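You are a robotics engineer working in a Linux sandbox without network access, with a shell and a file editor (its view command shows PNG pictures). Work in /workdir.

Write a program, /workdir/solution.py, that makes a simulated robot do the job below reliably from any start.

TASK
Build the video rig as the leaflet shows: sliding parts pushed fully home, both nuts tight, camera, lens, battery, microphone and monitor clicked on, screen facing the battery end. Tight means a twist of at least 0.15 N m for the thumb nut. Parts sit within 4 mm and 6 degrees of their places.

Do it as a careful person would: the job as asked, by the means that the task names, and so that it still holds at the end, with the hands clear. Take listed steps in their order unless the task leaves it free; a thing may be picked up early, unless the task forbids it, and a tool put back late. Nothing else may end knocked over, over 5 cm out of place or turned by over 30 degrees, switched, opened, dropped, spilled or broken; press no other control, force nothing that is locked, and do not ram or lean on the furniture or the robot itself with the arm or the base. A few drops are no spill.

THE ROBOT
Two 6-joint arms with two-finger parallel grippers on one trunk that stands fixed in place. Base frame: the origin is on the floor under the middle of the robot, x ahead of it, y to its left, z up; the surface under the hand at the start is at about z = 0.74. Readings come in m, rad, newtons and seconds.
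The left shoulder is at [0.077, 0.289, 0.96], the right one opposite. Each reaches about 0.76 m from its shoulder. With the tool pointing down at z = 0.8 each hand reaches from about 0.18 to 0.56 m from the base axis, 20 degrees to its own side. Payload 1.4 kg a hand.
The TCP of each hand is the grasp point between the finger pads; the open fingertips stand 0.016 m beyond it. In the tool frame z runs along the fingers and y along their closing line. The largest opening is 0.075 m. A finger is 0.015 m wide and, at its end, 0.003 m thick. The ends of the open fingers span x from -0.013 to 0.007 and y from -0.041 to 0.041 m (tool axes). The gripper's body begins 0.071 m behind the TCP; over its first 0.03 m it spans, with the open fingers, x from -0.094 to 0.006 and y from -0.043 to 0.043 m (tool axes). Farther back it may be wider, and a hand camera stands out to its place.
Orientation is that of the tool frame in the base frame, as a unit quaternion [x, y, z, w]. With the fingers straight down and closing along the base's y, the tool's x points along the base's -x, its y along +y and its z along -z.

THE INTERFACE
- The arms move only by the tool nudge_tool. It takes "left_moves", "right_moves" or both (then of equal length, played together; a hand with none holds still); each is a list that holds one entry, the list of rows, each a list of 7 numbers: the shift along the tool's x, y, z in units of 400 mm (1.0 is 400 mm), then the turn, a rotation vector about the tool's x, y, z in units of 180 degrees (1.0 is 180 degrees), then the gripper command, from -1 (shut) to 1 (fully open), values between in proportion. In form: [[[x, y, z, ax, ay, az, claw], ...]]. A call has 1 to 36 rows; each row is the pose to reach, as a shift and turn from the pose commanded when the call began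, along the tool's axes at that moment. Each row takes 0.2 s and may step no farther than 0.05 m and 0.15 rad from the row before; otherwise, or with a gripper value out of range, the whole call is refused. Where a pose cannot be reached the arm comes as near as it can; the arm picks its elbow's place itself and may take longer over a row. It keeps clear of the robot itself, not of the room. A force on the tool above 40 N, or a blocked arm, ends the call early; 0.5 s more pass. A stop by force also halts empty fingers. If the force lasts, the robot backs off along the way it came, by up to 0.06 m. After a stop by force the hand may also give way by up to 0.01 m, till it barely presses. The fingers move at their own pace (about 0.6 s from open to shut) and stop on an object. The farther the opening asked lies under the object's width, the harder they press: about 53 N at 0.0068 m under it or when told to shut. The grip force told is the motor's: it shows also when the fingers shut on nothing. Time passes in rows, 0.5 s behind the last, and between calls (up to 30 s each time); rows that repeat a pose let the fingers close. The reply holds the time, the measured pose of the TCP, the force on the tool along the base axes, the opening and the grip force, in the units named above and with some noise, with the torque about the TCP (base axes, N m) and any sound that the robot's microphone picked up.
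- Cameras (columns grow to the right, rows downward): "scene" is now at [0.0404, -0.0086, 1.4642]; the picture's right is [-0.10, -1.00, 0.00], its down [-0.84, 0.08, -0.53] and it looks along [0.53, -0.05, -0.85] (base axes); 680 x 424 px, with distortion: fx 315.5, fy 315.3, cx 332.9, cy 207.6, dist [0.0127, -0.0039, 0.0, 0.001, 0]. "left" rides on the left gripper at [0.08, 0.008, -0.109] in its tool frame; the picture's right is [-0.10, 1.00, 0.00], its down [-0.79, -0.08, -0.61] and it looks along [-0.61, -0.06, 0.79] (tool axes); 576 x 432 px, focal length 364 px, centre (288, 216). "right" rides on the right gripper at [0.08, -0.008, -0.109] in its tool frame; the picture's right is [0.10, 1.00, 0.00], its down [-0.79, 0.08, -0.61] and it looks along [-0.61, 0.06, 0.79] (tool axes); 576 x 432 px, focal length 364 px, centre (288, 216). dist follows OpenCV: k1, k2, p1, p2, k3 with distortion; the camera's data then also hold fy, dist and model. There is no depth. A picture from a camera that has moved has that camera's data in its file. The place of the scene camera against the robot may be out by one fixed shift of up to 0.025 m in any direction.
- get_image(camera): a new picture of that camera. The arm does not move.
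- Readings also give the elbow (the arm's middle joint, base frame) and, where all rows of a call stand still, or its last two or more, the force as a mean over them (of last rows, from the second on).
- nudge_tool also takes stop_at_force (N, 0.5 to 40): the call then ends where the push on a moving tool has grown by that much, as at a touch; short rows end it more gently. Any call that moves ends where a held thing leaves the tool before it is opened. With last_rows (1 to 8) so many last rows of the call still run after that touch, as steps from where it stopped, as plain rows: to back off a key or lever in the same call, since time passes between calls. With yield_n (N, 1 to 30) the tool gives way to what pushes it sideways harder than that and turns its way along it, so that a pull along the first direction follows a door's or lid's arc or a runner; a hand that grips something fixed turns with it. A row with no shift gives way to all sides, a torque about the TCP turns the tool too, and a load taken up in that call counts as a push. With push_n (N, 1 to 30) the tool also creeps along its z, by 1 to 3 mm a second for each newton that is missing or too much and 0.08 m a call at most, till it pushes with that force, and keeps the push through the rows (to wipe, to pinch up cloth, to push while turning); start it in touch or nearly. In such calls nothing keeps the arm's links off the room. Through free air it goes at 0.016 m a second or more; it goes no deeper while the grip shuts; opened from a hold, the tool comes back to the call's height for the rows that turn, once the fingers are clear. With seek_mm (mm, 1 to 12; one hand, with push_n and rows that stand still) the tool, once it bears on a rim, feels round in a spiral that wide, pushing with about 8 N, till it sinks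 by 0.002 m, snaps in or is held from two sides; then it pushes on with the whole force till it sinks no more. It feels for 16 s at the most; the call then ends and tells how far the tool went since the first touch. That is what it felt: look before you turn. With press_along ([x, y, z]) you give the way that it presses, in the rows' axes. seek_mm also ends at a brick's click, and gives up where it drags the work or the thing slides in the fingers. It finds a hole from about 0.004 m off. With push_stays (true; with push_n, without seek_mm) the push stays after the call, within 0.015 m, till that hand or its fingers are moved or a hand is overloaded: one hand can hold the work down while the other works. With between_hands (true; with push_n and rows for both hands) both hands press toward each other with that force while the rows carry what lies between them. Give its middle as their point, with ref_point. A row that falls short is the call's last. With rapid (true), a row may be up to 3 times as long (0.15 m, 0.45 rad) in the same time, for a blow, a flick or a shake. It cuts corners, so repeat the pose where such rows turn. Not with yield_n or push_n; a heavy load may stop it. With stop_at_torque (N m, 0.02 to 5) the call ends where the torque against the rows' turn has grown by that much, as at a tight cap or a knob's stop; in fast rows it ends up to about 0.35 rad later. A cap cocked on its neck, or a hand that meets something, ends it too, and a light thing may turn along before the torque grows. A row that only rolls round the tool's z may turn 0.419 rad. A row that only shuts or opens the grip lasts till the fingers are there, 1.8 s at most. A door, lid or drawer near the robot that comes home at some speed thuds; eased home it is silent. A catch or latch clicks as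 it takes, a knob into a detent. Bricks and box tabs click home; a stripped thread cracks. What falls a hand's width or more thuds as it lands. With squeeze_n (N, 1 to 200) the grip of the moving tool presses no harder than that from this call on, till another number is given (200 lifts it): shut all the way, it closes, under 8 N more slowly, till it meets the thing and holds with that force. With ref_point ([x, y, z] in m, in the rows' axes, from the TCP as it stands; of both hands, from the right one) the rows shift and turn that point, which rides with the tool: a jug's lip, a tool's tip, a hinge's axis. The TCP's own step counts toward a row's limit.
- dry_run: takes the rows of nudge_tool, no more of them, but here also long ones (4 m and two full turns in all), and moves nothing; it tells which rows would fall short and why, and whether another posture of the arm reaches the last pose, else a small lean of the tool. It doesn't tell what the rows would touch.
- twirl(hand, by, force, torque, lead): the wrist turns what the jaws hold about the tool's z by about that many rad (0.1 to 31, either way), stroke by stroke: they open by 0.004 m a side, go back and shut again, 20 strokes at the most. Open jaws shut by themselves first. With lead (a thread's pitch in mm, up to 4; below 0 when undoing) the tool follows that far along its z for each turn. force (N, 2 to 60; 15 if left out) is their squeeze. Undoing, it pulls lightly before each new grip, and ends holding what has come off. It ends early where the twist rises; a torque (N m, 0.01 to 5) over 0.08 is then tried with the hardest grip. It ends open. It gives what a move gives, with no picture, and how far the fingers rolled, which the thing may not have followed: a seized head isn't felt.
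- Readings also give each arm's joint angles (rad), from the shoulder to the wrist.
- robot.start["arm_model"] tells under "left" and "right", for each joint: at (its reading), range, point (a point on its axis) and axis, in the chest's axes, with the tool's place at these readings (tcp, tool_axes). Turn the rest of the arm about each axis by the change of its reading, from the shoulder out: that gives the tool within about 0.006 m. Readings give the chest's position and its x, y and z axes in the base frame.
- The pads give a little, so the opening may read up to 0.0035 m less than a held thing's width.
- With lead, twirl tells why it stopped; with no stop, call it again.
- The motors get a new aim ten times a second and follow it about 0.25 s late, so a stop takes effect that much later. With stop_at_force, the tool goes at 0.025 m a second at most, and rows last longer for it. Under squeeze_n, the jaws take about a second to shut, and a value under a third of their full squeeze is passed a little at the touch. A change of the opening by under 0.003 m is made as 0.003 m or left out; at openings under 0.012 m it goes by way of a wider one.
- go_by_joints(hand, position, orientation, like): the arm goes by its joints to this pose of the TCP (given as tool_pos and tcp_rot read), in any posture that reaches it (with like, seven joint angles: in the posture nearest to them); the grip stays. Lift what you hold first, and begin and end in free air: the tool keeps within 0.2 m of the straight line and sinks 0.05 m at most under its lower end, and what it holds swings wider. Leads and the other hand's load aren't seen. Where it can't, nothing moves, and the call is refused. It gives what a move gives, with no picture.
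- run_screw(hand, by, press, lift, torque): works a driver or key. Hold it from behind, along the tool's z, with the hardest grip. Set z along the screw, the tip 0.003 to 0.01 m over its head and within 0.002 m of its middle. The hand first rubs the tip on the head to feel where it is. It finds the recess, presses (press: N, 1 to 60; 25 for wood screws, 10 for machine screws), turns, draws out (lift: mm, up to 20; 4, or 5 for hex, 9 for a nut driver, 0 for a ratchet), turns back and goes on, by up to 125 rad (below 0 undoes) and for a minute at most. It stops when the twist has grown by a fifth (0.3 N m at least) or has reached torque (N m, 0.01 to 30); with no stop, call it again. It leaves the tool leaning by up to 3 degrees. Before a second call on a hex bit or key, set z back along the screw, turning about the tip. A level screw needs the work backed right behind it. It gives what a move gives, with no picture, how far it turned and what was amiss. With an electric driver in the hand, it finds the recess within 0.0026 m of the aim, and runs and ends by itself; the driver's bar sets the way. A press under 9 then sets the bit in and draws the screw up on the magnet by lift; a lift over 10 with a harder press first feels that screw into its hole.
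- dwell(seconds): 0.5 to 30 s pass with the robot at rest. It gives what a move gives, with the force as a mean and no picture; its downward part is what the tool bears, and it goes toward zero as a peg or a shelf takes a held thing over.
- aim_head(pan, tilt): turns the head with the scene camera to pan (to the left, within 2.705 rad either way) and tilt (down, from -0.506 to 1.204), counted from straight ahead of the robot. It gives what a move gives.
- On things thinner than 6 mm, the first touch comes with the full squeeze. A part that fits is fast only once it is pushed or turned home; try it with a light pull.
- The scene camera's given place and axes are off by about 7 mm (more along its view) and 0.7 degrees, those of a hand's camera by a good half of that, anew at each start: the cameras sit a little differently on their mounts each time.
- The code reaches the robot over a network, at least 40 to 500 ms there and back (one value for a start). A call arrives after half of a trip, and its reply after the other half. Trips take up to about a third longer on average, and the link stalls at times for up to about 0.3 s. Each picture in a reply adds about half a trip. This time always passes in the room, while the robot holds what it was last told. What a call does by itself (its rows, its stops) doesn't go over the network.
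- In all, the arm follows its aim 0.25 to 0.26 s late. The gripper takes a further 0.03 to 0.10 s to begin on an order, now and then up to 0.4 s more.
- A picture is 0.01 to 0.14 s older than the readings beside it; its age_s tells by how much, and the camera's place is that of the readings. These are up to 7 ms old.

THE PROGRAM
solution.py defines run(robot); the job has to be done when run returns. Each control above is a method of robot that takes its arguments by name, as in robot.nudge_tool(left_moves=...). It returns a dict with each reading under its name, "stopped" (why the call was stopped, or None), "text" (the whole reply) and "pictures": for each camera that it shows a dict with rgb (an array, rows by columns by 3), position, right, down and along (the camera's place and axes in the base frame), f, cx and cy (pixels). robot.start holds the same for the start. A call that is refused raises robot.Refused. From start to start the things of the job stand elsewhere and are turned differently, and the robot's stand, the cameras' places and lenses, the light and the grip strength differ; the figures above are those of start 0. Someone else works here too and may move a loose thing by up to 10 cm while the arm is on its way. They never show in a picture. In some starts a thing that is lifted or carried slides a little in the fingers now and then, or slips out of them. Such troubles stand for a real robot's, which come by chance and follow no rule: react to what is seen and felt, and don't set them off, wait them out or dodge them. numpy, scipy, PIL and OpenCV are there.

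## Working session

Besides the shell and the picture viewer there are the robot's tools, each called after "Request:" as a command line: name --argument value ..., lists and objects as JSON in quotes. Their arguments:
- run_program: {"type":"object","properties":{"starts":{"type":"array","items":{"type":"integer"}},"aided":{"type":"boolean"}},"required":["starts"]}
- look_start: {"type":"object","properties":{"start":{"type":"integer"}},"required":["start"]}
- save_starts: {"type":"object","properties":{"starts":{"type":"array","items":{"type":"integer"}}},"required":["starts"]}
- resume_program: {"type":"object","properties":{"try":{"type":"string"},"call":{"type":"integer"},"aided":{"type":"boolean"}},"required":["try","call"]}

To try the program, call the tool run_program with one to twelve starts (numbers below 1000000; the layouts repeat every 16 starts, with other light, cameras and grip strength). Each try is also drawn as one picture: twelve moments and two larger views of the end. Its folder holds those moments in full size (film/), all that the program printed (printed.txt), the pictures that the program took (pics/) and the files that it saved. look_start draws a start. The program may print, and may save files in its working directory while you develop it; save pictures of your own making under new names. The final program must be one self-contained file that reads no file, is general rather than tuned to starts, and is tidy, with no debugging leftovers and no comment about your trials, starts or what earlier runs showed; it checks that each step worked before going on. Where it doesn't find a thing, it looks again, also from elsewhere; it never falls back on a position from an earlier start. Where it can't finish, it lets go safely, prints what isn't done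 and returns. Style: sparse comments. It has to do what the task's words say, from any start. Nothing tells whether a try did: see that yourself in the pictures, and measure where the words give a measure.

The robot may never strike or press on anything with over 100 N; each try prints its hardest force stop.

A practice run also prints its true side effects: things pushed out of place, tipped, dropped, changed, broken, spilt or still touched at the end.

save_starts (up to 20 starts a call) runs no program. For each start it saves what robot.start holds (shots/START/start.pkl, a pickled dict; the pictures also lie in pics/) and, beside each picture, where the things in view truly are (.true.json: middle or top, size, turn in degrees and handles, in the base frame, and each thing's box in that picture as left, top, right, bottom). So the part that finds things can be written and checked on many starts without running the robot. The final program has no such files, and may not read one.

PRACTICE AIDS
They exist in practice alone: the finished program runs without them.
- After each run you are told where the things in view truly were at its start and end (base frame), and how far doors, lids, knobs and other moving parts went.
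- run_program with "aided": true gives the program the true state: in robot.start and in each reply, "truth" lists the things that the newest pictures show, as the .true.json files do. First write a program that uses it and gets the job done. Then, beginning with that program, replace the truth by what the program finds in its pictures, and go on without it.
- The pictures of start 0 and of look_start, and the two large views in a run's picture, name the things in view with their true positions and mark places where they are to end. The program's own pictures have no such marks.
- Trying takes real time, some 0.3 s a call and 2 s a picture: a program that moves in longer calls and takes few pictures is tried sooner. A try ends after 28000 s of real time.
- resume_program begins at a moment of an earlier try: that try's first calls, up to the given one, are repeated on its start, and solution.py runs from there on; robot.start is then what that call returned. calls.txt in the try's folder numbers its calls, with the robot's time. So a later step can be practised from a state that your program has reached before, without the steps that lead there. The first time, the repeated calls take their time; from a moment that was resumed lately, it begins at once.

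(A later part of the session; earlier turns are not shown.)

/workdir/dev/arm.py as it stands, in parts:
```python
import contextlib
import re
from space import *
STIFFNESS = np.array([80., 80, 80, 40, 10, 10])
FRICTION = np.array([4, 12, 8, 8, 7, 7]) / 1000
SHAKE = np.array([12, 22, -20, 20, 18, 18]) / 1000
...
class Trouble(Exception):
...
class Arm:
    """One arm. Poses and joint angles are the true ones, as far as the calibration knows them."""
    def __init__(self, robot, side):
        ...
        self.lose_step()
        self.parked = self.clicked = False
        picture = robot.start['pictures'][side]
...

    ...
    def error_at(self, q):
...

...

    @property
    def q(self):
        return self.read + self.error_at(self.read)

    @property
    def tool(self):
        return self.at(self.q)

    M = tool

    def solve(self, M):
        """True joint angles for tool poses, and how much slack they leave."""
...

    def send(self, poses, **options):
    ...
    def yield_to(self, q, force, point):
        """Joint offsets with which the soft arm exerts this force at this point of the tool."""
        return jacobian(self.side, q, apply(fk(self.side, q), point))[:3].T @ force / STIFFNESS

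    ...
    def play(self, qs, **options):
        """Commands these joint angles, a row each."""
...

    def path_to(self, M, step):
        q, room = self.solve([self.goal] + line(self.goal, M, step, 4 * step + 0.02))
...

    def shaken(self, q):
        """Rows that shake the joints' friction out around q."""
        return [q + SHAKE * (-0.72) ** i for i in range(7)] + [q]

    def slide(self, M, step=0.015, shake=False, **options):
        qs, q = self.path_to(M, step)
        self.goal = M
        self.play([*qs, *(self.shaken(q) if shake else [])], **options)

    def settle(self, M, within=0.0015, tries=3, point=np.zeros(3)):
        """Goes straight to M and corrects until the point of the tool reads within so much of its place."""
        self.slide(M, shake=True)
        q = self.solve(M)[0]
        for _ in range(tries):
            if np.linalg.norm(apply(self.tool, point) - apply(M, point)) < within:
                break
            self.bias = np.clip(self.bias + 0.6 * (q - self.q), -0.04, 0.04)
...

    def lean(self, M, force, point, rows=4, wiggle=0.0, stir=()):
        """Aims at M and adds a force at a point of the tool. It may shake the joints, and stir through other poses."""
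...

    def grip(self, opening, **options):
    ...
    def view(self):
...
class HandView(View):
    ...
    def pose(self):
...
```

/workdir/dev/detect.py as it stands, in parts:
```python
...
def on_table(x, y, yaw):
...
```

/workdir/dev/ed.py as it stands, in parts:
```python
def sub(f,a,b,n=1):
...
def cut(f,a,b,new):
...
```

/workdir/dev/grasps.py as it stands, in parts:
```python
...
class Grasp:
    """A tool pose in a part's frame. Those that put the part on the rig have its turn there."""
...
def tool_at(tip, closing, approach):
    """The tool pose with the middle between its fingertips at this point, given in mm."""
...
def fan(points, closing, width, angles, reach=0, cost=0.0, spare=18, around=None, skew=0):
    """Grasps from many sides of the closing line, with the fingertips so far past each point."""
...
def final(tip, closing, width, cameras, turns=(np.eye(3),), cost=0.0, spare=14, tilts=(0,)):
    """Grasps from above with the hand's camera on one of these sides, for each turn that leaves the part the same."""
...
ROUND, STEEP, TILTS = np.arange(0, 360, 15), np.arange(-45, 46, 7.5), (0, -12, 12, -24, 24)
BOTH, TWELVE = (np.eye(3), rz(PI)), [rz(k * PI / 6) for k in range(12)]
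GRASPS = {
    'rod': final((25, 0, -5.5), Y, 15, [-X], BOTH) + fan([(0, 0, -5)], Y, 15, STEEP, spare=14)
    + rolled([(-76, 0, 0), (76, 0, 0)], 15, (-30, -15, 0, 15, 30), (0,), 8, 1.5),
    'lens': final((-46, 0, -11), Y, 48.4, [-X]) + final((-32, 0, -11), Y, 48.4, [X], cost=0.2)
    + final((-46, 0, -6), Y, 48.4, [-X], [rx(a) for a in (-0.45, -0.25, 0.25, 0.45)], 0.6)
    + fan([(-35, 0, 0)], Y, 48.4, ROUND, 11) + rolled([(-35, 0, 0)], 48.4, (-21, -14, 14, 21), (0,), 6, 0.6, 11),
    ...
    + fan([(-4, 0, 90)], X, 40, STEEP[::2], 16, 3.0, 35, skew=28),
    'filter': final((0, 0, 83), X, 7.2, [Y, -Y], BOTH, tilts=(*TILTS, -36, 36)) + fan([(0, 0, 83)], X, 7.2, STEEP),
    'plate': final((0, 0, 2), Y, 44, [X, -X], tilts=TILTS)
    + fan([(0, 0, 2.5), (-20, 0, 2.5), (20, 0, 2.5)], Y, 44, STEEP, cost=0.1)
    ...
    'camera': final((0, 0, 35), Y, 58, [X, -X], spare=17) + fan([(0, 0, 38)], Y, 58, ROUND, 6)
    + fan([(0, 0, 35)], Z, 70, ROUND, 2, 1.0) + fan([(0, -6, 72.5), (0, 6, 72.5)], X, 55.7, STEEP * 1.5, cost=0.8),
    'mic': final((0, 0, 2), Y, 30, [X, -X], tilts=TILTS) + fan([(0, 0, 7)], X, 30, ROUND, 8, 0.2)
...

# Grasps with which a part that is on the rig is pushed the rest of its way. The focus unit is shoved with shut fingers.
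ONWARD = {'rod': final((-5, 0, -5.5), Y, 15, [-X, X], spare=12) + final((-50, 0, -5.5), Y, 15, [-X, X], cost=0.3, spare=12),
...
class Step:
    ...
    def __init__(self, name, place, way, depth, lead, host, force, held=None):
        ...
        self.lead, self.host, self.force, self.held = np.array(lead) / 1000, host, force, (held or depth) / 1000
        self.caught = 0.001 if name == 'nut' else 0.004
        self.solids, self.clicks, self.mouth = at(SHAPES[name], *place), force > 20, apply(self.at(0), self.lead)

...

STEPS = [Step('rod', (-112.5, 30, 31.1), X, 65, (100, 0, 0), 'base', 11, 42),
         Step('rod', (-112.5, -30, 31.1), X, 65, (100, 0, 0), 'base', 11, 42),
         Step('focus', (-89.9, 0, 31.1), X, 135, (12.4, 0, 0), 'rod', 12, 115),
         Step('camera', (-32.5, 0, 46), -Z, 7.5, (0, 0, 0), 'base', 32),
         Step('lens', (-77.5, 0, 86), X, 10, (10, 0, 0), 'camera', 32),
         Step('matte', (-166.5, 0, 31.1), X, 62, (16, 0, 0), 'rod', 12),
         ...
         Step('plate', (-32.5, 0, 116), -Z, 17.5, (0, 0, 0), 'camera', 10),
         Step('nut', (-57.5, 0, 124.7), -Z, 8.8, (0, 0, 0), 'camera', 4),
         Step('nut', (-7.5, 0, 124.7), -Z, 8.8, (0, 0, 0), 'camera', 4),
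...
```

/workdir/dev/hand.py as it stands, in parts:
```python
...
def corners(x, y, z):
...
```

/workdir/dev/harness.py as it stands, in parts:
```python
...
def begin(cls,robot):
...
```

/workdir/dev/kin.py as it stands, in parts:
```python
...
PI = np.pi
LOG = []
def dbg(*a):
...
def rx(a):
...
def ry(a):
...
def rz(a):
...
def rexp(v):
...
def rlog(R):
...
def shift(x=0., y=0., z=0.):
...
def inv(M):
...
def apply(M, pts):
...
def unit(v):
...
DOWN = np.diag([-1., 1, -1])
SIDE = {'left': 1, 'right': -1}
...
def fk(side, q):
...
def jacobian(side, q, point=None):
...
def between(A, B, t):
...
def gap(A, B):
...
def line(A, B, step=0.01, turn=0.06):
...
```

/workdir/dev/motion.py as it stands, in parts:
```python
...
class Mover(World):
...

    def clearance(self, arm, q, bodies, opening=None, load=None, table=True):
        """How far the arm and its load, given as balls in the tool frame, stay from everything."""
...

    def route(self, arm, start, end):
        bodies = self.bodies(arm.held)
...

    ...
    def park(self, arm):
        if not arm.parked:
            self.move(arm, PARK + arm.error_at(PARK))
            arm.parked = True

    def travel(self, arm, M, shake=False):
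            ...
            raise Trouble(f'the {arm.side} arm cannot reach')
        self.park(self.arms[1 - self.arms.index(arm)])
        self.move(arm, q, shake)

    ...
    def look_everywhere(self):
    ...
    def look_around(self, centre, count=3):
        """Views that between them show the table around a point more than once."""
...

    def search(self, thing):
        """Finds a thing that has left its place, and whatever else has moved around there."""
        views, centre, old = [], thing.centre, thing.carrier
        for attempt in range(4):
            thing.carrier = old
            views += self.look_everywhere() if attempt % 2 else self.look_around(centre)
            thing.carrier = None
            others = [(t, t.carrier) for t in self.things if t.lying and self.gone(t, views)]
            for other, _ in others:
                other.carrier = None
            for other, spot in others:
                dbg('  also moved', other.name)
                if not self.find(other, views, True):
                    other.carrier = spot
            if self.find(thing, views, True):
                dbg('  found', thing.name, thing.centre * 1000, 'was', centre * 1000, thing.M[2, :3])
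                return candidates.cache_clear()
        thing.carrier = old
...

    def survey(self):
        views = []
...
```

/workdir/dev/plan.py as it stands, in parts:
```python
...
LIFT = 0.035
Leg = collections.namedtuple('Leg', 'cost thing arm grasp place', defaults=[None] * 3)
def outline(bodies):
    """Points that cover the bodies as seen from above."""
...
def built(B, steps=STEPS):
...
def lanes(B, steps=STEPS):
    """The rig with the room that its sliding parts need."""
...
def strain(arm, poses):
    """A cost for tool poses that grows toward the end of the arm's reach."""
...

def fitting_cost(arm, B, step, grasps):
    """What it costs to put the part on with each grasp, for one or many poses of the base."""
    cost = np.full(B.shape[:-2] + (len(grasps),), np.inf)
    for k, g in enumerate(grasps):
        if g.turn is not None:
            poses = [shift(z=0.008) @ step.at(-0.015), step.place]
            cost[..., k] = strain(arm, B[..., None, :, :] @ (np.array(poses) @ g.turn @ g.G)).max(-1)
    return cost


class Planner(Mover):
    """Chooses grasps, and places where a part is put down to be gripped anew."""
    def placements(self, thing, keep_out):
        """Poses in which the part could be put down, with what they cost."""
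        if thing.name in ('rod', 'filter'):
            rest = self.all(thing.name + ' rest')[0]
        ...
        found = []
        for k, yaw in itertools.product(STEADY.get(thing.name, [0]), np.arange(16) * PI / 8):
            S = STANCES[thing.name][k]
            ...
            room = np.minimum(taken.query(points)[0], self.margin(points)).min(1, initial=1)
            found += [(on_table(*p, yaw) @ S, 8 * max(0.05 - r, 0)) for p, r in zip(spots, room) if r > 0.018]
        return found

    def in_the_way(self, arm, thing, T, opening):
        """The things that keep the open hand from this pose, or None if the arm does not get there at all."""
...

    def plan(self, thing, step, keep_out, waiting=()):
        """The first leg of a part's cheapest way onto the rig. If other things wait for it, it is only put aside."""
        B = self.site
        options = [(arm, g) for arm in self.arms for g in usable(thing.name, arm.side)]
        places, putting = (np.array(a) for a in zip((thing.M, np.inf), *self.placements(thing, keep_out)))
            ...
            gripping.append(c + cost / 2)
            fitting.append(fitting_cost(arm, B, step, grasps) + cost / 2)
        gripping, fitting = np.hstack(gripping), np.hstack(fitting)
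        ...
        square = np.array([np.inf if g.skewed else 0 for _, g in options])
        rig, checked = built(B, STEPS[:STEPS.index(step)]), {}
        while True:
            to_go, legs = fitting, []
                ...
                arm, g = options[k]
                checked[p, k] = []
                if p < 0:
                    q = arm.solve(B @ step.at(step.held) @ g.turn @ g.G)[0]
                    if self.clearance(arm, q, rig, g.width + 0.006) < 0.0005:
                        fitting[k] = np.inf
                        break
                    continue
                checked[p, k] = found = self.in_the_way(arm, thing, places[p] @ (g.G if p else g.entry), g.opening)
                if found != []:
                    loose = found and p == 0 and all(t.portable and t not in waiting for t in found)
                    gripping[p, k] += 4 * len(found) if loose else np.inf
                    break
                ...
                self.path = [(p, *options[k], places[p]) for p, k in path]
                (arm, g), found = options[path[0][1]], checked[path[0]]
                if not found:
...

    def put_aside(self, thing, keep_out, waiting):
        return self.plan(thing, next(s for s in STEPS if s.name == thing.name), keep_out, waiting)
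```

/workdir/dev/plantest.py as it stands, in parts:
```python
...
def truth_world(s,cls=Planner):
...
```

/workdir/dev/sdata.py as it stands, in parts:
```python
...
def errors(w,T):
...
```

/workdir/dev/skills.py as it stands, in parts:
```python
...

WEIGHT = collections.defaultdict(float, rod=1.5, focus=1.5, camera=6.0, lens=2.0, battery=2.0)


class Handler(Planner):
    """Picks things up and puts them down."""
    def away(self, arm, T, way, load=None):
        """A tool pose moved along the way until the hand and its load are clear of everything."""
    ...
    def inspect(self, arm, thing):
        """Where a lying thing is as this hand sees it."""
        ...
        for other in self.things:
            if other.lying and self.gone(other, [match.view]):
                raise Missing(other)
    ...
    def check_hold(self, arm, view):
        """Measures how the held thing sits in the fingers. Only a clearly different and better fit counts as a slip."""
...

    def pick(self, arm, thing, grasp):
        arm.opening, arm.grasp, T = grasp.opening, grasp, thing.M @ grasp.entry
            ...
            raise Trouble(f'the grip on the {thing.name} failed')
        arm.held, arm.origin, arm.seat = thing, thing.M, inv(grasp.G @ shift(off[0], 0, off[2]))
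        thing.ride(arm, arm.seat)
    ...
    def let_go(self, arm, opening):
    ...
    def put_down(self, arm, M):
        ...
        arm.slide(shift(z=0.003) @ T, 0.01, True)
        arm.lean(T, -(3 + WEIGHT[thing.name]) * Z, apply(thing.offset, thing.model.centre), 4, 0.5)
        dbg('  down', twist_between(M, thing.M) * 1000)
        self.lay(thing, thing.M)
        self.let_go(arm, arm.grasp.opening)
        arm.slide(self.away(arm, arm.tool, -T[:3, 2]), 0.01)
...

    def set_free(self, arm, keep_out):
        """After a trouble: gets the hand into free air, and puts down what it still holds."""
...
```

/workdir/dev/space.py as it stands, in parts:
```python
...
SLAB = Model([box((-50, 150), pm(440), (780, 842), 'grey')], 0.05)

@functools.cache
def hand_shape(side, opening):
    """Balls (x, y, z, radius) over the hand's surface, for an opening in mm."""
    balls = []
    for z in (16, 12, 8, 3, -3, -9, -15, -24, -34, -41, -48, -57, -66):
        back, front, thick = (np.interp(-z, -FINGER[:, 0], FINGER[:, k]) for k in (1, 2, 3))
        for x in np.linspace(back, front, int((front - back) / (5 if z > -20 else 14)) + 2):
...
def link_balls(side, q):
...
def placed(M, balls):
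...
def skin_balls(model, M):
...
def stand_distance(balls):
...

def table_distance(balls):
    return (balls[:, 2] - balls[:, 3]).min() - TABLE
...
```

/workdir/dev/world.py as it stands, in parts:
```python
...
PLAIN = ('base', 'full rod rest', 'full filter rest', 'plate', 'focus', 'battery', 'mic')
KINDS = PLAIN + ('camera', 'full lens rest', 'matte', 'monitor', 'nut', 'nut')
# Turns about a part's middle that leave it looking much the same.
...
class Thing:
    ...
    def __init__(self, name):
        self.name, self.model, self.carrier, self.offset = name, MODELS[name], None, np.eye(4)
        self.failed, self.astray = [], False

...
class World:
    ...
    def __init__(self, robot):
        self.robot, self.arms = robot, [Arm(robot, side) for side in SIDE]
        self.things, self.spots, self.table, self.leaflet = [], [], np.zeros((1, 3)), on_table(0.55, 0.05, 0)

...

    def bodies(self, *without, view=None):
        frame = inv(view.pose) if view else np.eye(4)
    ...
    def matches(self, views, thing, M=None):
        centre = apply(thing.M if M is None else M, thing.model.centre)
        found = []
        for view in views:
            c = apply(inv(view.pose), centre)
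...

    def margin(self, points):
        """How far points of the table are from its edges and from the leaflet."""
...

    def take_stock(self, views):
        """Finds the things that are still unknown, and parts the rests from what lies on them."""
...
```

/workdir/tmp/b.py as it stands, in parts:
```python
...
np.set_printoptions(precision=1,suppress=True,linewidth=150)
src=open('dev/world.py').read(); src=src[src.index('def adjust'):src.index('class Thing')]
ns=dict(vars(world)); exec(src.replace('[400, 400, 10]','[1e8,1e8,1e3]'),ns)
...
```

```bash
cd /workdir; cat runs/019_start4/solution.py | tail -32; cut -c1-170 runs/019_start4/printed.txt | tail -32; cat dev/plantest.py
```

```text
import sys; sys.path.insert(0,'/workdir/dev')
from harness import *
from motion import *
def run(robot):
    w=load(Mover,robot,'/workdir/runs/015_start4/ck_survey.pkl'); a=w.arms[1]; base=w.all('base')[0]
    G=pose(np.column_stack([-Y,-X,-Z]),(0.043,-0.003,0.063)); a.opening=0.035
    w.travel(a,shift(z=0.03)@base.M@G,True)
    m=w.match(a.view(),base); print('base',m.quality,twist_between(base.M,m.place)*1000)
    a.settle(m.place@G); a.grip(0); save(w,'grip')
    def look():
        v=a.view(); m=w.match(v,base,0.006,0.15); return m
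    m=look(); B0=m.place; G=inv(B0)@a.tool; print(G[:3,3]*1000,m.quality); base.ride(a,inv(G))
    W=np.array([0,0,15.,0,0,0])
    def drag(B):
        T=B@G; q=a.solve(T)[0]; cmd=q+jacobian(a.side,q).T@W/STIFFNESS; now=ik_all(a.side,a.aim); now=now+a.error_at(now)
        a.play([now+(cmd-now)*t for t in (0.2,0.4,0.6,0.8,1)])
        e=np.r_[(T-a.tool)[:3,3],rlog(T[:3,:3]@a.tool[:3,:3].T)]
        print(W[[0,1,5]],(e*1000).round(),round(a.width*1000,1))
        W[:2]+=150*e[:2]; W[5]+=4*e[5]
    def slip():
        m=look(); print('slip',twist_between(G,inv(m.place)@a.tool)*1000,round(m.quality,2))
    drag(B0)
    for k in range(1,11): drag(B0@pose(rz(-0.08*k)))
    slip()
    B1=B0@pose(rz(-0.8))
    for k in range(1,11): drag(shift(0,-0.007*k,0)@B1)
    slip(); B2=shift(0,-0.07,0)@B1
    for k in range(1,13): drag(B2@pose(rz(0.1*k)))
    slip()
    q=a.q; a.play([q]*2); a.grip(0.05); a.goal=a.tool; a.slide(shift(z=0.05)@a.tool); a.view()
    print(B2[:3,3].round(3).tolist(),np.degrees(yaw_of(B2)+1.2))
[ 0.5 -8.5 -1.1] [ -0. -19.  -7. -68.  -6.  13.] 12.5
[  0.5 -11.3  -1.1] [ -1. -21.  -6. -77.  -5.  18.] 12.2
[  0.4 -14.4  -1. ] [ -3. -19.  -6. -75.   3.  18.] 12.2
[ -0.  -17.3  -0.9] [ -6. -14.  -6. -64.  12.  14.] 12.0
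[ -0.9 -19.4  -0.9] [ -8. -11.  -6. -58.  25.   8.] 12.0
[ -2.1 -21.1  -0.8] [ -9. -11.  -6. -60.  32.   3.] 12.0
[ -3.4 -22.7  -0.8] [-10. -10.  -6. -66.  35.   1.] 12.0
slip [ -1.9   2.4 -10.2 -42.8  24.7  25.3] 0.51
[ -4.9 -24.2  -0.8] [ -8.  -3.  -5. -47.  31.  38.] 12.0
[ -6.1 -24.7  -0.7] [ -7.   3.  -5. -22.  29.  61.] 11.8
[ -7.1 -24.3  -0.4] [-7. 10. -6. -0. 24. 58.] 12.0
[ -8.1 -22.7  -0.2] [-5. 13. -6. 10. 14. 65.] 12.2
[ -8.9 -20.8   0.1] [-3. 15. -6. 14. 15. 55.] 12.7
[ -9.4 -18.6   0.3] [-0. 15. -7. 21.  2. 53.] 13.9
[ -9.4 -16.3   0.5] [ 3. 15. -7. 20. -8. 40.] 15.0
[ -9.1 -14.1   0.7] [  5.  16.  -8.  27. -19.  36.] 15.8
[ -8.4 -11.7   0.8] [  4.  17.  -9.  28. -20.  16.] 16.3
[-7.7 -9.2  0.9] [  4.  17.  -9.  30. -20.  29.] 16.3
Traceback (most recent call last):
  File "solution.py", line 28, in run
    for k in range(1,13): drag(B2@pose(rz(0.1*k)))
                          ~~~~^^^^^^^^^^^^^^^^^^^^
  File "solution.py", line 16, in drag
    a.play([now+(cmd-now)*t for t in (0.2,0.4,0.6,0.8,1)])
    ~~~~~~^^^^^^^^^^^^^^^^^^^^^^^^^^^^^^^^^^^^^^^^^^^^^^^^
  File "/workdir/dev/arm.py", line 119, in play
    raise Trouble(f'the {self.side} arm stopped: {self.reply["stopped"]}')
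arm.Trouble: the right arm stopped: stopped in row 5 (right hand): the held thing left the tool; the commanded pose is now the measured one
import sys; sys.path.insert(0,'/workdir/dev')
from plan import *
from data import NAMES,true_pose,truths
import pickle,time
class Fake:
    def __init__(s,start): s.start=start
def truth_world(s,cls=Planner):
    w=cls(Fake(pickle.load(open(f'/workdir/shots/{s}/start.pkl','rb'))))
    for t in truths(s):
        if t['name'] in NAMES:
            n,M=true_pose(t); th=Thing(n); w.things.append(th)
            w.lay(th,M)
    w.table=ConvexHull(np.array(corners((0.2,0.72),(-0.47,0.68),(0,)))[:,:2]).equations
    w.leaflet=on_table(*{0:(.75,.15),1:(.61,.03),2:(.67,.12),3:(.67,.18),4:(.61,.19),5:(.69,.06),6:(.62,.06),7:(.72,.01),8:(.64,-.06),9:(.68,-.05),10:(.74,0),11:(.55,-.07),12:(.66,0),13:(.67,-.06),14:(.62,-.07),15:(.56,0)}[s],0)
    for f in w.all('filter'):
        if not w.all('filter rest'): w.things.append(Thing('filter rest')); w.lay(w.things[-1],f.M@shift(z=-0.0044))
    return w
if __name__=='__main__':
  print({n:len(usable(n,'left')) for n in GRASPS})
  for s in map(int,sys.argv[1:]):
    w=truth_world(s); B=on_table(0.36,-0.03,-PI/2); out=[]; t0=time.time()
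    w.things=[t for t in w.things if t.name!='base']; keep=outline(lanes(B)); w.site=B
    for step in STEPS:
        c=w.all(step.name)
        if not c: continue
        c.sort(key=lambda t:w.plan(t,step,keep)[0]); r=w.plan(c[0],step,keep)
        out.append(step.name[:3]+':'+('FAIL' if r.arm is None else ''.join(a.side[0] for p,a,g,M in w.path[::2])+('*' if r.grasp.skewed else '')+('' if r.thing is c[0] else '['+r.thing.name+']')+f'/{r[0]:.1f}'))
        w.things.remove(c[0])
    print(s,round(time.time()-t0),' '.join(out),flush=True)
```

```bash
cd /workdir/dev
python3 - <<'E'
from ed import *
# arm
sub('arm.py','''        """Joint offsets with which the soft arm exerts this force at this point of the tool."""
        return jacobian(self.side, q, apply(fk(self.side, q), point))[:3].T @ force / STIFFNESS''','''        """Joint offsets with which the soft arm exerts this force, and maybe torque, at this point of the tool."""
        return jacobian(self.side, q, apply(fk(self.side, q), point))[:len(force)].T @ force / STIFFNESS''')
cut('arm.py','    def path_to','    def settle','''    def shaken(self, q):
        """Rows that shake the joints' friction out around q."""
        return [q + SHAKE * (-0.72) ** i for i in range(7)] + [q]

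    def follow(self, poses, shake=False):
        q, room = self.solve([self.goal, *poses])
        if room[1:].min() < -0.02:
            raise Trouble(f'the {self.side} arm cannot reach')
        q[0] = np.where(np.isnan(q[0]), q[1], q[0])
        self.goal = poses[-1]
        self.play([*(q[1:] + FRICTION * np.tanh(np.diff(q, axis=0) / 0.002)), *(self.shaken(q[-1]) if shake else [])])

    def slide(self, M, step=0.015, shake=False):
        self.follow(line(self.goal, M, step, 4 * step + 0.02), shake)

''')
cut('arm.py','    def settle','    def lean','''    def correct(self, within, point=np.zeros(3), tries=3):
        """Corrects the aim until the point of the tool reads within so much of its goal."""
        q = self.solve(self.goal)[0]
        for _ in range(tries):
            if np.linalg.norm(apply(self.tool, point) - apply(self.goal, point)) < within:
                break
            self.bias = np.clip(self.bias + 0.6 * (q - self.q), -0.04, 0.04)
            self.play(self.shaken(q))

    def settle(self, M, within=0.0015, point=np.zeros(3)):
        self.slide(M, shake=True)
        self.correct(within, point)

''')
sub('arm.py',"    def solve(self, M):","""    def balls(self, q, opening=None):
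        opening = opening or (self.width if self.held else max(self.width, self.opening))
        return np.vstack([placed(self.at(q), hand_shape(self.side, round(1000 * opening))),
                          placed(shift(*self.errors[9:]), link_balls(self.side, q))])

    def solve(self, M):""")
# motion
cut('motion.py','    def clearance','    def route','''    def other(self, arm):
        return self.arms[1 - self.arms.index(arm)]

    def clearance(self, arm, q, bodies, opening=None, load=None, table=True):
        """How far the arm and its load, given as balls in the tool frame, stay from everything."""
        M, balls, other = arm.at(q), arm.balls(q, opening), self.other(arm)
        rooms = [stand_distance(placed(fk(arm.side, q - arm.error_at(q)) @ inv(M), balls))]
        if load is not None:
            balls = np.vstack([balls, placed(M, load)])
            rooms.append(stand_distance(balls) + 0.012)
        if other.busy:
            rooms.append(arm_distance(balls, other.balls(other.q)))
        return min(*rooms, table_distance(balls) if table else 1, leaflet_distance(balls, self.leaflet),
                   body_distance(balls, bodies))

''')
sub('motion.py',"self.park(self.arms[1 - self.arms.index(arm)])","self.park(self.other(arm))",2)
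sub('motion.py',"        if not arm.parked:\n","        if not arm.parked and not arm.busy:\n")
sub('arm.py',"self.parked = self.clicked = False","self.parked = self.busy = self.clicked = False")
sub('space.py',"def table_distance",'''def arm_distance(balls, others):
    others = others[others[:, 3] > 0]
    return (np.linalg.norm(balls[:, None, :3] - others[:, :3], axis=2) - balls[:, 3:] - others[:, 3]).min() - 0.015


def table_distance''')
cut('motion.py','    def search','    def survey','''    def search(self, thing):
        """Finds a thing that has left its place, and whatever else has moved around there."""
        views, centre, old, thing.astray = [], thing.centre, thing.carrier, False
        for attempt in range(4):
            views += self.look_everywhere() if attempt % 2 else self.look_around(centre)
            others = [(t, t.carrier) for t in self.things if t.lying and t is not thing and self.gone(t, views)]
            for lost, _ in others + [(thing, old)]:
                lost.carrier = None
            for lost, spot in others + [(thing, old)]:
                found = self.find(lost, views, True)
                lost.carrier = lost.carrier or spot
                dbg('  found' if found else '  not found', lost.name, lost.centre * 1000, 'was', apply(spot.M, lost.model.centre) * 1000, lost.M[2, :3])
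            if found:
                return candidates.cache_clear()
        raise Trouble(f'the {thing.name} is nowhere to be seen')

''')
sub('motion.py',"others = [(t, t.carrier) for t in self.things if t.lying and t is not thing and self.gone(t, views)]","others = [(t, t.carrier) for t in self.things if t.loose and t is not thing and self.gone(t, views)]")
sub('world.py','''    @property
    def portable(self):
        return self.lying and self.name not in ('base', 'rod', 'filter', *CRADLED)
''','''    @property
    def loose(self):
        return self.lying and self.name != 'base'

    @property
    def portable(self):
        cradled = self.name in ('rod', 'filter') and self.centre[2] > TABLE + 0.015
        return self.loose and self.name not in CRADLED and not cradled and not self.stuck
''')
sub('world.py',"self.failed, self.astray = [], False","self.failed, self.astray, self.stuck, self.fast = [], False, False, False")
sub('world.py',"        self.robot, self.arms = robot, [Arm(robot, side) for side in SIDE]\n","        self.robot, self.arms, self.done = robot, [Arm(robot, side) for side in SIDE], {}\n")
sub('world.py',"    def bodies(self","    @property\n    def base(self):\n        return self.all('base')[0]\n\n    def bodies(self")
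# grasps
sub('grasps.py'," + fan([(0, 0, 35)], Z, 70, ROUND, 2, 1.0) + fan([(0, -6, 72.5), (0, 6, 72.5)], X, 55.7, STEEP * 1.5, cost=0.8),"," + fan([(0, 0, 35), (-8, 0, 35), (8, 0, 35)], Z, 70, ROUND, 2, 1.0),")
sub('grasps.py',"tilts=(*TILTS, -36, 36)) + fan([(0, 0, 83)], X, 7.2, STEEP),","""tilts=(*TILTS, -36, 36)) + fan([(0, 0, 83)], X, 7.2, STEEP)
    + [g for s in (1, -1) for g in fan([(1.6 * s, 0, 87)], Y, 32, STEEP, cost=0.5, around=s * X)],""")
cut('grasps.py','# Grasps with which a part that is on','@functools.cache\ndef usable','''

def pokes(tip, approaches, cost=0.0):
    """Poses of the shut fingers with their tips at a point, from these directions and with any roll."""
    return [Grasp(tool_at(tip, rexp(a * roll) @ unit(np.cross(a, X)), a), 0, cost + 2 * (1 + a[2]), 0, np.eye(4))
            for a in approaches for roll in np.arange(4) * PI / 2]


# Grasps with which a part that is on the rig is brought the rest of its way, where not those that put it on.
ONWARD = {'rod': final((-5, 0, -5.5), Y, 15, [-X, X], spare=12) + final((-50, 0, -5.5), Y, 15, [-X, X], cost=0.3, spare=12)
          + pokes((-103, 0, -7), [ry(-a) @ -Z for a in (0.1, 0.25, 0.4)], 0.5)[1::2],
          'focus': pokes((-15.5, 0, 2), [ry(-a) @ -Z for a in (0.17, 0.3)])[1::2]
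          + final((-21.7, 0, -2), Y, 0, [X], cost=0.3, spare=0) + pokes((-15.5, 19, 9), [rx(-0.5) @ -Z], 2)[1::2],
          'nut': final((0, 0, 5), Y, 22, [X], spare=18)}
TONGUE = final((43, 0, 47), X, 10.6, [Y, -Y], spare=24, tilts=TILTS)
BRACES = [g for y in (0, -35, 35) for g in pokes((73, y, 13.5), [ry(a) @ -Z for a in (0.1, 0.3, 0.5)])]


''')
cut('grasps.py','        self.caught =','STEPS = [','''        self.caught, self.twist = (0.001, pose(rz(-1.2))) if name == 'nut' else (0.004, np.eye(4))
        self.solids, self.clicks, self.mouth = at(SHAPES[name], *place), force > 20, apply(self.at(0), self.lead)

    def at(self, depth):
        return shift(*self.way * (depth - self.depth)) @ self.place


''')
sub('grasps.py',"'camera', 4),","'camera', 4, 2),",2)
cut('grasps.py','@functools.cache\ndef rig_model',None,'''@functools.cache
def rig_model(steps, base=True):
    """The parts of these steps in their places, as one model."""
    solids = SHAPES['base'] * base + [solid for step in steps for solid in step.solids]
    return Model(solids) if solids else None
''')
# plan
cut('plan.py','def fitting_cost','class Planner','''def fitting_cost(arm, B, step, grasps):
    """What it costs to put the part on with each grasp, for one or many poses of the base."""
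    cost = np.full(B.shape[:-2] + (len(grasps),), np.inf)
    for k, g in enumerate(grasps):
        if g.turn is not None:
            poses = [shift(z=0.008) @ step.at(-0.015), step.place @ step.twist]
            cost[..., k] = strain(arm, B[..., None, :, :] @ (np.array(poses) @ g.turn @ g.G)).max(-1)
    return cost


''')
cut('plan.py',"        if thing.name in ('rod', 'filter'):","        taken = ","""        found, cradled = [], thing.name in ('rod', 'filter')
        if cradled:
            rest = self.all(thing.name + ' rest')[0]
            slots = [rest.M @ shift(*np.array(place) / 1000) for _, place in CRADLED[rest.name]]
            found = [(M @ pose(R), 0.5) for M in slots for R in BOTH
                     if body_distance(skin_balls(thing.model, M), self.bodies(thing, rest)) > 0.005]
""")
sub('plan.py',"        found = []\n        for k, yaw","        for k, yaw")
sub('plan.py',"            found += [(on_table(*p, yaw) @ S, 8 * max(0.05 - r, 0)) for p, r in zip(spots, room) if r > 0.018]","            found += [(on_table(*p, yaw) @ S, 2 * cradled + 8 * max(0.05 - r, 0))\n                      for p, r in zip(spots, room) if r > 0.018]")
cut('plan.py','    def in_the_way','    def plan','''    def touched(self, balls, thing):
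        return [t for t in self.things if t is not thing and body_distance(balls, [(t.model, t.M)]) < (
            -0.0005 if t.name == thing.name + ' rest' else 0.004)]

    def in_the_way(self, arm, thing, T, opening):
        """The things that keep the open hand from this pose, or None if the arm does not get there at all."""
        poses = np.array([T, T @ shift(z=-0.02), T @ shift(z=-0.045), shift(z=LIFT) @ T])
        qs, room = arm.solve(poses)
        if room.min() < 0 or min(self.clearance(arm, q, [], opening, table=False) for q in qs) < 0.002:
            return None
        eye = (poses[2] @ arm.mount)[:3, 3]
        if SLAB.cast(eye, apply(T, [(0, 0, 0.01)]) - 0.005 * X - eye)[0][0] < 1:
            return None
        return self.touched(np.vstack([placed(P, hand_shape(arm.side, round(1000 * opening))) for P in poses]), thing)

    def in_the_lane(self, arm, thing, step, grasp):
        """The things that keep the hand from putting the part on, or None if the arm or the rig does."""
        poses = self.site @ np.array([step.at(depth) for depth in np.linspace(step.held, -0.015, 5)])
        qs, rig = arm.solve(poses @ grasp.turn @ grasp.G)[0], built(self.site, STEPS[:STEPS.index(step)])
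        if min(self.clearance(arm, q, rig, grasp.width + 0.006) for q in qs[::4]) < 0.0005:
            return None
        if step.name == 'lens' and not self.brace_for(arm, qs[0], self.site):
            return None
        if step is not self.step:
            return []
        balls = np.vstack([arm.balls(q, grasp.opening) for q in qs] + [skin_balls(thing.model, M) for M in poses])
        return [t for t in self.touched(balls, thing) if t.loose]

    def brace_for(self, arm, q, B):
        """A tool pose in which the other arm can hold the base down while this one has these joint angles."""
        other, rig = self.other(arm), built(B, STEPS[:5])
        poses = B @ np.array([g.G for g in BRACES])
        costs = np.maximum(strain(other, poses), strain(other, poses @ shift(z=-0.05))) + [g.cost for g in BRACES]
        for k in np.flatnonzero(np.isfinite(costs)):
            joints = other.solve(poses[k] @ shift(z=-0.005))[0]
            balls = other.balls(joints, 0.001)
            room = min(arm_distance(balls, arm.balls(q, 0.06)), stand_distance(balls), leaflet_distance(balls, self.leaflet))
            costs[k] += 30 * max(0.06 - room, 0) if room > 0.012 and body_distance(balls, rig) > 0.002 else np.inf
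        return BRACES[costs.argmin()] if np.isfinite(costs.min()) else None

''')
cut('plan.py',"                checked[p, k] = []\n","            else:\n                self.path","""                if p < 0:
                    found = self.in_the_lane(arm, thing, step, g)
                else:
                    found = self.in_the_way(arm, thing, places[p] @ (g.G if p else g.entry), g.opening)
                checked[p, k] = found
                if found != []:
                    loose = found and p <= 0 and all(t.portable and t not in waiting for t in found)
                    (fitting if p < 0 else gripping[p])[k] += 4 * len(found) if loose else np.inf
                    break
""")
cut('plan.py',"                (arm, g), found = options[path[0][1]], checked[path[0]]","    def put_aside","""                (arm, g), found = options[path[0][1]], checked[path[0]] or checked[-1, path[-1][1]]
                if not found:
                    return Leg(total.min(), thing, arm, g, places[path[1][0]] if len(path) > 1 else None)
                hand = placed(thing.M @ g.entry, hand_shape(arm.side, round(1000 * g.opening)))[:, :2]
                leg = self.put_aside(found[0], np.vstack([keep_out, hand]), (*waiting, thing))
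                if leg.arm:
                    return leg._replace(cost=total.min())
                if checked[path[0]]:
                    gripping[path[0]] = np.inf
                else:
                    fitting[path[-1][1]] = np.inf

""")
sub('plan.py',"        rig, checked = built(B, STEPS[:STEPS.index(step)]), {}\n","        checked = {}\n")
sub('plan.py',"        B = self.site\n","")
sub('plan.py',"fitting_cost(arm, B, step, grasps) + cost / 2","fitting_cost(arm, self.site, step, grasps) + cost / 2")
sub('plan.py',"        return self.plan(thing, next(s for s in STEPS if s.name == thing.name), keep_out, waiting)","""        step = next(s for s in STEPS if s.name == thing.name and s not in self.done)
        return self.plan(thing, step, np.vstack([keep_out, outline([(thing.model, thing.M)])]), waiting)""")
# skills
sub('skills.py',"WEIGHT = collections.defaultdict(float, rod=1.5, focus=1.5, camera=6.0, lens=2.0, battery=2.0)","WEIGHT = dict(rod=1.7, focus=1.7, camera=5.7, lens=2.3, matte=2.2, battery=2.0, filter=0.7, plate=2.5, nut=0.3, mic=1.6,\n              monitor=2.0)")
sub('skills.py',"import contextlib\n","")
sub('skills.py',"if other.lying and self.gone","if other.loose and self.gone")
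cut('skills.py','    def pick(self','        arm.held, arm.origin','''    def take_hold(self, arm, thing, grasp):
        """Shuts the fingers on a thing that lies, and returns its pose as this hand saw it."""
        arm.opening, arm.grasp, arm.in_step, T = grasp.opening, grasp, False, thing.M @ grasp.entry
        back = inv(T) @ self.away(arm, T, -T[:3, 2])
        self.travel(arm, T @ back, True)
        for _ in range(3):
            T = self.inspect(arm, thing) @ grasp.entry
            distance, angle = gap(arm.tool, T @ back)
            arm.slide(T @ back, shake=distance > 0.006 or angle > 0.06)
            if distance < 0.006 and angle < 0.06:
                break
        arm.settle(T)
        if gap(arm.tool, T)[0] > 0.008:
            raise Trouble(f'the hand does not get to the {thing.name}')
        off = (inv(T) @ arm.tool)[:3, 3]
        arm.grip(0)
        dbg('  grip', thing.name, round(arm.width * 1000, 1), grasp.width * 1000, off * 1000)
        if not -0.005 < arm.width - grasp.width < 0.003:
            arm.grip(grasp.opening)
            arm.slide(T @ back)
            raise Trouble(f'the grip on the {thing.name} failed')
        arm.seat = inv(grasp.G @ shift(off[0], 0, off[2]))
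        return T @ inv(grasp.entry)

    def pick(self, arm, thing, grasp):
        T = self.take_hold(arm, thing, grasp) @ grasp.entry
''')
sub('skills.py',"arm.held, arm.origin, arm.seat = thing, thing.M, inv(grasp.G @ shift(off[0], 0, off[2]))","arm.held, arm.origin = thing, thing.M")
cut('skills.py',"        arm.lean(T, -(3 + WEIGHT","        self.lay(thing, thing.M)\n        self.let_go","""        centre = apply(thing.offset, thing.model.centre)
        arm.lean(T, -(3 + WEIGHT[thing.name]) * Z, centre, 4, 0.5)
        if (thing.M - M)[2, 3] > 0.012 and thing.name == 'filter':
            arm.lean(arm.tool, -3 * Z, centre, 3, 0.5, [shift(*p) @ arm.tool for p in spiral(0.008)])
            arm.lean(T, -4 * Z, centre, 8, 0.5)
        dbg('  down', twist_between(M, thing.M) * 1000)
        if (thing.M - M)[2, 3] > 0.012:
            arm.origin = None
            raise Trouble(f'the {thing.name} does not get down')
""")
sub('skills.py',"class Handler",'''def spiral(width):
    r = width * np.sqrt(np.linspace(0, 1, int(width / 0.0003)))
    return np.column_stack([r * np.cos(2400 * r), r * np.sin(2400 * r), 0 * r])


class Handler''')
cut('skills.py',"    def set_free",None,'''    def carry_out(self, leg, finish=None):
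        """Picks the leg's thing up, and puts it down or hands it to finish."""
        dbg(leg.thing.name, leg.arm.side, round(leg.cost, 1), leg.place is not None and leg.place[:3, 3] * 1000, round(np.degrees(np.arccos(-(leg.thing.M @ leg.grasp.G)[2, 2].round(6)))))
        leg.thing.failed.append((leg.arm.side, leg.grasp.G.tobytes()))
        self.pick(leg.arm, leg.thing, leg.grasp)
        finish(leg.arm) if leg.place is None else self.put_down(leg.arm, leg.place)
        leg.thing.failed.pop()

    def set_free(self, arm):
        """After a trouble: gets the hand into free air, and puts down what it still holds."""
        thing = arm.held
        if thing:
            with contextlib.suppress(Trouble):
                arm.send([arm.aim] * 3)
            if arm.width < max(arm.grasp.width - 0.008, 0.003):
                dbg('  LOST', thing.name, thing.centre * 1000, arm.width)
                self.lay(thing, thing.M)
                arm.held, arm.load, thing.astray = None, None, True
        load = skin_balls(thing.model, thing.offset) if arm.held else None
        arm.goal = arm.tool
        with contextlib.suppress(Trouble):
            arm.slide(self.away(arm, arm.tool, Z if arm.held else unit(Z - arm.tool[:3, 2]), load), 0.01)
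        if arm.held:
            self.check_hold(arm, arm.view())
            places = [(arm.origin, 0)] * (arm.origin is not None) + self.placements(thing, outline(lanes(self.site)))
            T = np.array([M for M, _ in places]) @ inv(thing.offset)
            hand = hand_shape(arm.side, round(1000 * arm.grasp.opening))
            costs = strain(arm, T) + [cost + 300 * max(-table_distance(placed(P, hand)), 0) for P, (_, cost) in zip(T, places)]
            for k in np.argsort(costs + 0.3 * RNG.random(len(costs)))[:np.isfinite(costs).sum()]:
                if self.in_the_way(arm, thing, T[k], arm.grasp.opening) == []:
                    return self.put_down(arm, places[k][0])
            raise Trouble(f'there is no place for the {thing.name}')
''')
E
cat > ground.py <<'E'
from skills import *

SITES = np.array([on_table(x, y, yaw) for x in np.arange(0.24, 0.53, 0.02) for y in np.arange(-0.24, 0.25, 0.02)
                  for yaw in np.arange(36) * PI / 18])
LANE, FOOT = (cKDTree(outline(bodies)[:-1]) for bodies in (lanes(np.eye(4)), built(np.eye(4), [])))


def strokes(A, B):
    turn = np.arccos(np.clip(np.sum(A[..., :2, 0] * B[..., :2, 0], -1), -1, 1))
    return np.hypot(np.linalg.norm((A - B)[..., :2, 3], axis=-1) / 0.055, turn / 0.55)


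def nearness(shape, sites, thing):
    """How near a thing comes to a shape of the rig at each of these sites, as seen from above."""
    points = thin(outline([(thing.model, thing.M)])[:-1], 70)
    return shape.query((points - sites[:, None, :2, 3]) @ sites[:, :2, :2], distance_upper_bound=0.1)[0].min(1)


class Preparer(Handler):
    """Gets the base to where the arms can build on it, with room around it."""

    def reach_cost(self, sites):
        """What the arms' reach makes the steps cost at each of these sites."""
        total = np.zeros(len(sites))
        for step in STEPS:
            i, costs = np.flatnonzero(np.isfinite(total)), []
            grasps = list({(g.turn @ g.G).round(4).__add__(0).tobytes(): g for g in GRASPS[step.name]
                           if g.turn is not None}.values())
            for arm in self.arms:
                above = [pose(R @ DOWN, t.centre + 0.02 * Z) for R in TWELVE for t in self.all(step.name)]
                handover = 0 if np.isfinite(strain(arm, above)).any() else 8 if step.name in ('rod', 'filter') else 1.5
                cost = handover + (fitting_cost(arm, sites[i], step, grasps) + [g.cost for g in grasps]).min(1)
                if step.name == 'lens':
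                    cost += strain(self.other(arm), sites[i, None] @ np.array([g.G for g in BRACES[:12]])).min(1)
                    cost += np.where(SIDE[arm.side] * sites[i, 1, 0] > 0.1, np.inf, 0)
                costs.append(cost)
            total[i] += np.min(costs, 0)
            if step.name == 'nut':
                poses = sites[i, None] @ np.array([step.at(-0.01) @ g.turn @ g.G for g in grasps])
                rolls = np.max([np.sum(arm.solve(poses)[1] > 0.14, 1) for arm in self.arms], 0)
                total[i] += np.where(rolls > 2, 0.4 * np.maximum(6 - rolls, 0), np.inf)
        points = thin(LANE.data, 150) @ sites[:, :2, :2].transpose(0, 2, 1) + sites[:, None, :2, 3]
        foot = thin(FOOT.data, 60) @ sites[:, :2, :2].transpose(0, 2, 1) + sites[:, None, :2, 3]
        room = np.minimum(self.margin(foot).min(1), self.margin(points, False).min(1))
        room = np.minimum(room, points[..., 0].min(1) - 0.15)
        return total + np.where(room > 0.02, 30 * np.maximum(0.07 - room, 0), np.inf)

    def choose_site(self):
        """The best site, the base's way there, and the things that are in the way."""
        here, things = self.base.M, [t for t in self.things if t.loose]
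        sites, costs = np.vstack([[here], self.sites]), np.r_[self.reach_cost(here[None]), self.site_costs]
        costs[1:] += 0.8 + 0.7 * strokes(here, self.sites)
        spare, blocks = np.r_[0, np.full(len(self.sites), 0.01)], {}
        for thing in things:
            room = nearness(LANE, sites, thing) - spare - 0.045 * (thing.centre[2] > TABLE + 0.04 and not thing.portable)
            blocks[thing] = (room < 0.02) & thing.portable
            if thing.portable:
                costs += 1.2 * blocks[thing]
            elif thing.name == 'lens rest':
                costs += 1.5 * (room < 0.005) + 20 * (nearness(FOOT, sites, thing) < spare)
            else:
                costs += 20 * (room < 0.008) + 40 * np.maximum(0.03 - room, 0)
        best = np.inf, None
        for k in np.argsort(costs):
            if costs[k] >= best[0]:
                break
            way = np.array(line(here, sites[k], 0.015, 0.12))
            met = [t for t in things if k and nearness(FOOT, way, t).min() < (0.016 if t.portable else 0.007)]
            cost = costs[k] + sum(1.2 if t.portable else 20 for t in met if not blocks[t][k])
            if cost < best[0]:
                best = cost, sites[k], way[:len(way) * bool(k)], [t for t in things if t.portable and (blocks[t][k] or t in met)]
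        if best[1] is None:
            raise Trouble('there is no place to build the rig')
        dbg('site', round(best[0], 1), round(costs[0], 1), *(np.r_[M[:2, 3] * 1000, np.degrees(yaw_of(M))].round() for M in (here, best[1])), [t.name for t in best[3]])
        return best[1:]

    def drag(self, goal):
        """Grips the base by its tongue, takes some of its weight and draws it to the goal."""
        base = self.base

        def cost(arm, g):
            poses = np.array([shift(z=LIFT) @ base.M, base.M, goal, shift(z=LIFT) @ goal]) @ g.G
            blocked = any(self.in_the_way(arm, base, T, g.opening) != [] for T in poses[1:3])
            return g.cost + 2 * strain(arm, poses).max() + 9 * blocked + base.failed.count((arm, g))

        arm, grasp = min(itertools.product(self.arms, TONGUE), key=lambda option: cost(*option))
        base.failed.append((arm, grasp))
        B, tips = self.take_hold(arm, base, grasp), 0.01 * Z
        motion = unit(np.r_[(goal - B)[:2, 3], 0, 0, 0, 0.1 * yaw_of(goal @ inv(B))])
        wrench, limits = motion * [8, 8, 0, 0, 0, 0.7] + [0, 0, 15, 0, 0, 0], np.array([20, 20, 15, 0, 0, 1.3])
        try:
            arm.lean(B @ inv(arm.seat), 15 * Z, tips)
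            for M in line(B, goal, 0.007, 0.08):
                T = M @ inv(arm.seat)
                arm.lean(T, wrench, tips)
                lag = np.r_[apply(T, tips) - apply(arm.tool, tips), rlog(T[:3, :3] @ arm.tool[:3, :3].T)]
                dbg('  drag', wrench[[0, 1, 5]], lag * 1000, round(arm.width * 1000, 1))
                wrench = np.clip(wrench + lag * [120, 120, 0, 0, 0, 3], -limits, limits)
                if lag[2] < -0.009 or abs(arm.width - grasp.width) > 0.004:
                    break
        finally:
            self.let_go(arm, grasp.opening)
            self.lay(base, arm.tool @ arm.seat)
        arm.slide(self.away(arm, arm.tool, Z), 0.01)
        base.failed.pop()
        self.inspect(arm, base)

    def make_room(self):
        """Does what comes next, and tells whether the building can begin."""
        self.site, way, things = self.choose_site()
        if things:
            keep_out = outline(lanes(self.site) + [(self.base.model, M) for M in way])
            keep_out = np.vstack([keep_out + 0.015 * R[0, :2] for R in TWELVE[::2]])
            legs = [self.put_aside(thing, keep_out, [self.base]) for thing in things]
            for leg in legs:
                leg.thing.stuck = not any(other.arm for other in legs)
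            if not things[0].stuck:
                self.carry_out(min(legs, key=lambda leg: leg.cost))
        elif len(way):
            self.drag(between(self.base.M, self.site, 1 / np.ceil(strokes(self.base.M, self.site))))
        return not things and not len(way)

    def rate_sites(self):
        costs = self.reach_cost(SITES)
        self.site, self.step = self.base.M, None
        self.sites, self.site_costs = SITES[np.isfinite(costs)], costs[np.isfinite(costs)]
E
python3 - <<'E'
from ed import *
cut('world.py','    def margin','    def take_stock','''    def margin(self, points, edges=True):
        """How far points of the table are from the leaflet and from the table's edges."""
        p = (points - self.leaflet[:2, 3]) @ self.leaflet[:2, :2]
        return np.minimum(-(points @ self.table[:, :2].T + self.table[:, 2]).max(-1) if edges else 1,
                          np.maximum(-p[..., 0], np.abs(p[..., 1]) - 0.23))

''')
E
cat > sitetest.py <<'E'
from plantest import *
from ground import *
np.set_printoptions(precision=1,suppress=True,linewidth=170)
import kin; kin.LOG.append(open('/dev/null','w'))
class T(Preparer):
    def carry_out(s,leg,finish=None): s.out.append('>'+leg.thing.name[:3]); s.lay(leg.thing,leg.place)
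    def drag(s,goal): s.out.append('D'); s.lay(s.base,goal)
for s in map(int,sys.argv[1:]):
    w=truth_world(s,T); w.out=out=[]; t0=time.time(); B0=w.base.M
    w.table=ConvexHull(np.array(corners((0.16,0.72),(-0.5,0.68),(0,)))[:,:2]).equations
    w.rate_sites(); c0=w.reach_cost(B0[None])
    for _ in range(20):
        if w.make_room(): break
    out.insert(0,f'{[np.r_[M[:2,3]*1000,np.degrees(yaw_of(M))].round().astype(int).tolist() for M in (B0,w.site)]} {c0}->{w.reach_cost(w.site[None])} {time.time()-t0:.0f}s'); out.append('\n   ')
    keep=outline(lanes(w.site))
    for step in STEPS:
        w.step=step; o=''
        for _ in range(8):
            c=[t for t in w.all(step.name) if t.lying]
            if not c: break
            r=min((w.plan(t,step,keep) for t in c),key=lambda l:l.cost)
            if not r.arm: o+='FAIL'; break
            o+=r.arm.side[0]+('*' if r.grasp.skewed else '')+('' if r.thing in c else '['+r.thing.name+']')
            if r.place is None: o+=f'{r.cost:.1f}'; break
            w.lay(r.thing,r.place)
        out.append(step.name[:3]+':'+o)
        if c: r.thing.ride(w.base,step.place); w.done[step]=r.thing
    print(s,' '.join(out),flush=True)
E
export OMP_NUM_THREADS=1 OPENBLAS_NUM_THREADS=1; (python3 sitetest.py 0 1 2 3 4 5 6 7 > /tmp/a.txt 2>&1 & python3 sitetest.py 8 9 10 11 12 13 14 15 > /tmp/b.txt 2>&1; wait); cat /tmp/a.txt /tmp/b.txt
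```

```text
Traceback (most recent call last):
  File "/workdir/dev/sitetest.py", line 11, in <module>
    w.rate_sites(); c0=w.reach_cost(B0[None])
    ~~~~~~~~~~~~^^
  File "/workdir/dev/ground.py", line 124, in rate_sites
    costs = self.reach_cost(SITES)
  File "/workdir/dev/ground.py", line 31, in reach_cost
    handover = 0 if np.isfinite(strain(arm, above)).any() else 8 if step.name in ('rod', 'filter') else 1.5
                                ~~~~~~^^^^^^^^^^^^
  File "/workdir/dev/plan.py", line 30, in strain
    room = arm.solve(poses)[1]
           ~~~~~~~~~^^^^^^^
  File "/workdir/dev/arm.py", line 92, in solve
    q = ik_all(self.side, shift(*-self.errors[9:]) @ np.asarray(M))
                          ~~~~~~~~~~~~~~~~~~~~~~~~~^~~~~~~~~~~~~~~
ValueError: matmul: Input operand 1 has a mismatch in its core dimension 0, with gufunc signature (n?,k),(k,m?)->(n?,m?) (size 0 is different from 4)
8 [[452, 90, 0], [440, 100, 30]] [inf]->[4.4] 5s >len D 
    rod:l0.0 rod:l0.0 foc:r0.2 cam:rll0.0 len:r0.0 mat:l0.0 bat:rll0.0 fil:l0.2 pla:rl0.2 nut:l0.0 nut:l0.0 mic:rl0.0 mon:rrll0.2
9 [[409, -37, -111], [380, -100, -80]] [6.]->[3.1] 4s >len D D 
    rod:l0.0 rod:l0.0 foc:l0.2 cam:rrr0.0 len:l0.0 mat:l*l0.0 bat:rr0.0 fil:l0.2 pla:r0.0 nut:l0.4 nut:r0.6 mic:rr0.0 mon:rrr0.0
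10 [[377, -79, 19], [400, -80, -50]] [inf]->[7.4] 4s D D D 
    rod:l0.0 rod:l0.0 foc:ll0.0 cam:rrr0.0 len:l0.0 mat:l0.0 bat:rrr0.0 fil:l0.1 pla:r0.0 nut:lr0.0 nut:lr0.0 mic:rr0.0 mon:rrr0.2
11 [[300, -111, 76], [320, -140, -80]] [27.4]->[1.9] 6s >len >cam D D D D D 
    rod:l0.0 rod:l0.0 foc:ll0.0 cam:r0.0 len:l0.0 mat:l*l0.0 bat:rrr0.0 fil:l0.2 pla:r0.0 nut:r0.0 nut: mic:rrl0.0 mon:rrr0.0
12 [[492, -105, -45], [420, -120, -40]] [inf]->[1.9] 4s >len D D 
    rod:l0.0 rod:l0.0 foc:l0.0 cam:rrr0.0 len:l0.0 mat:l0.0 bat:rrr0.0 fil:l0.5 pla:r0.0 nut:r0.0 nut:r0.0 mic:rrr0.0 mon:rrr0.2
13 [[430, 81, 23], [400, 60, 50]] [9.3]->[5.8] 5s >nut D D 
    rod:l0.0 rod:l0.0 foc:ll0.0 cam:rll0.0 len:rr0.0 mat:lr0.0 bat:rr0.4 fil:l0.2 pla:r0.2 nut:l0.0 nut:ll0.0 mic:rrr0.0 mon:rll0.2
14 [[387, 85, -89], [356, 15, -96]] [3.8]->[0.8] 7s >foc >bat D D 
    rod:l0.0 rod:l0.0 foc:l0.0 cam:rrr0.0 len:FAIL mat:l0.4 bat:ll0.0 fil:l0.2 pla:r0.8 nut:l0.0 nut:rl0.0 mic:rrl0.0 mon:rrr0.2
15 [[445, 122, 162], [380, -20, -110]] [inf]->[0.9] 5s >len D D D D 
    rod:l0.0 rod:l0.0 foc:l0.2 cam:FAIL len:l0.0 mat:l0.4 bat:rrr0.0 fil:l0.2 pla:r0.2 nut:l0.0 nut:r0.3 mic:rr0.4 mon:rrrr0.0
```

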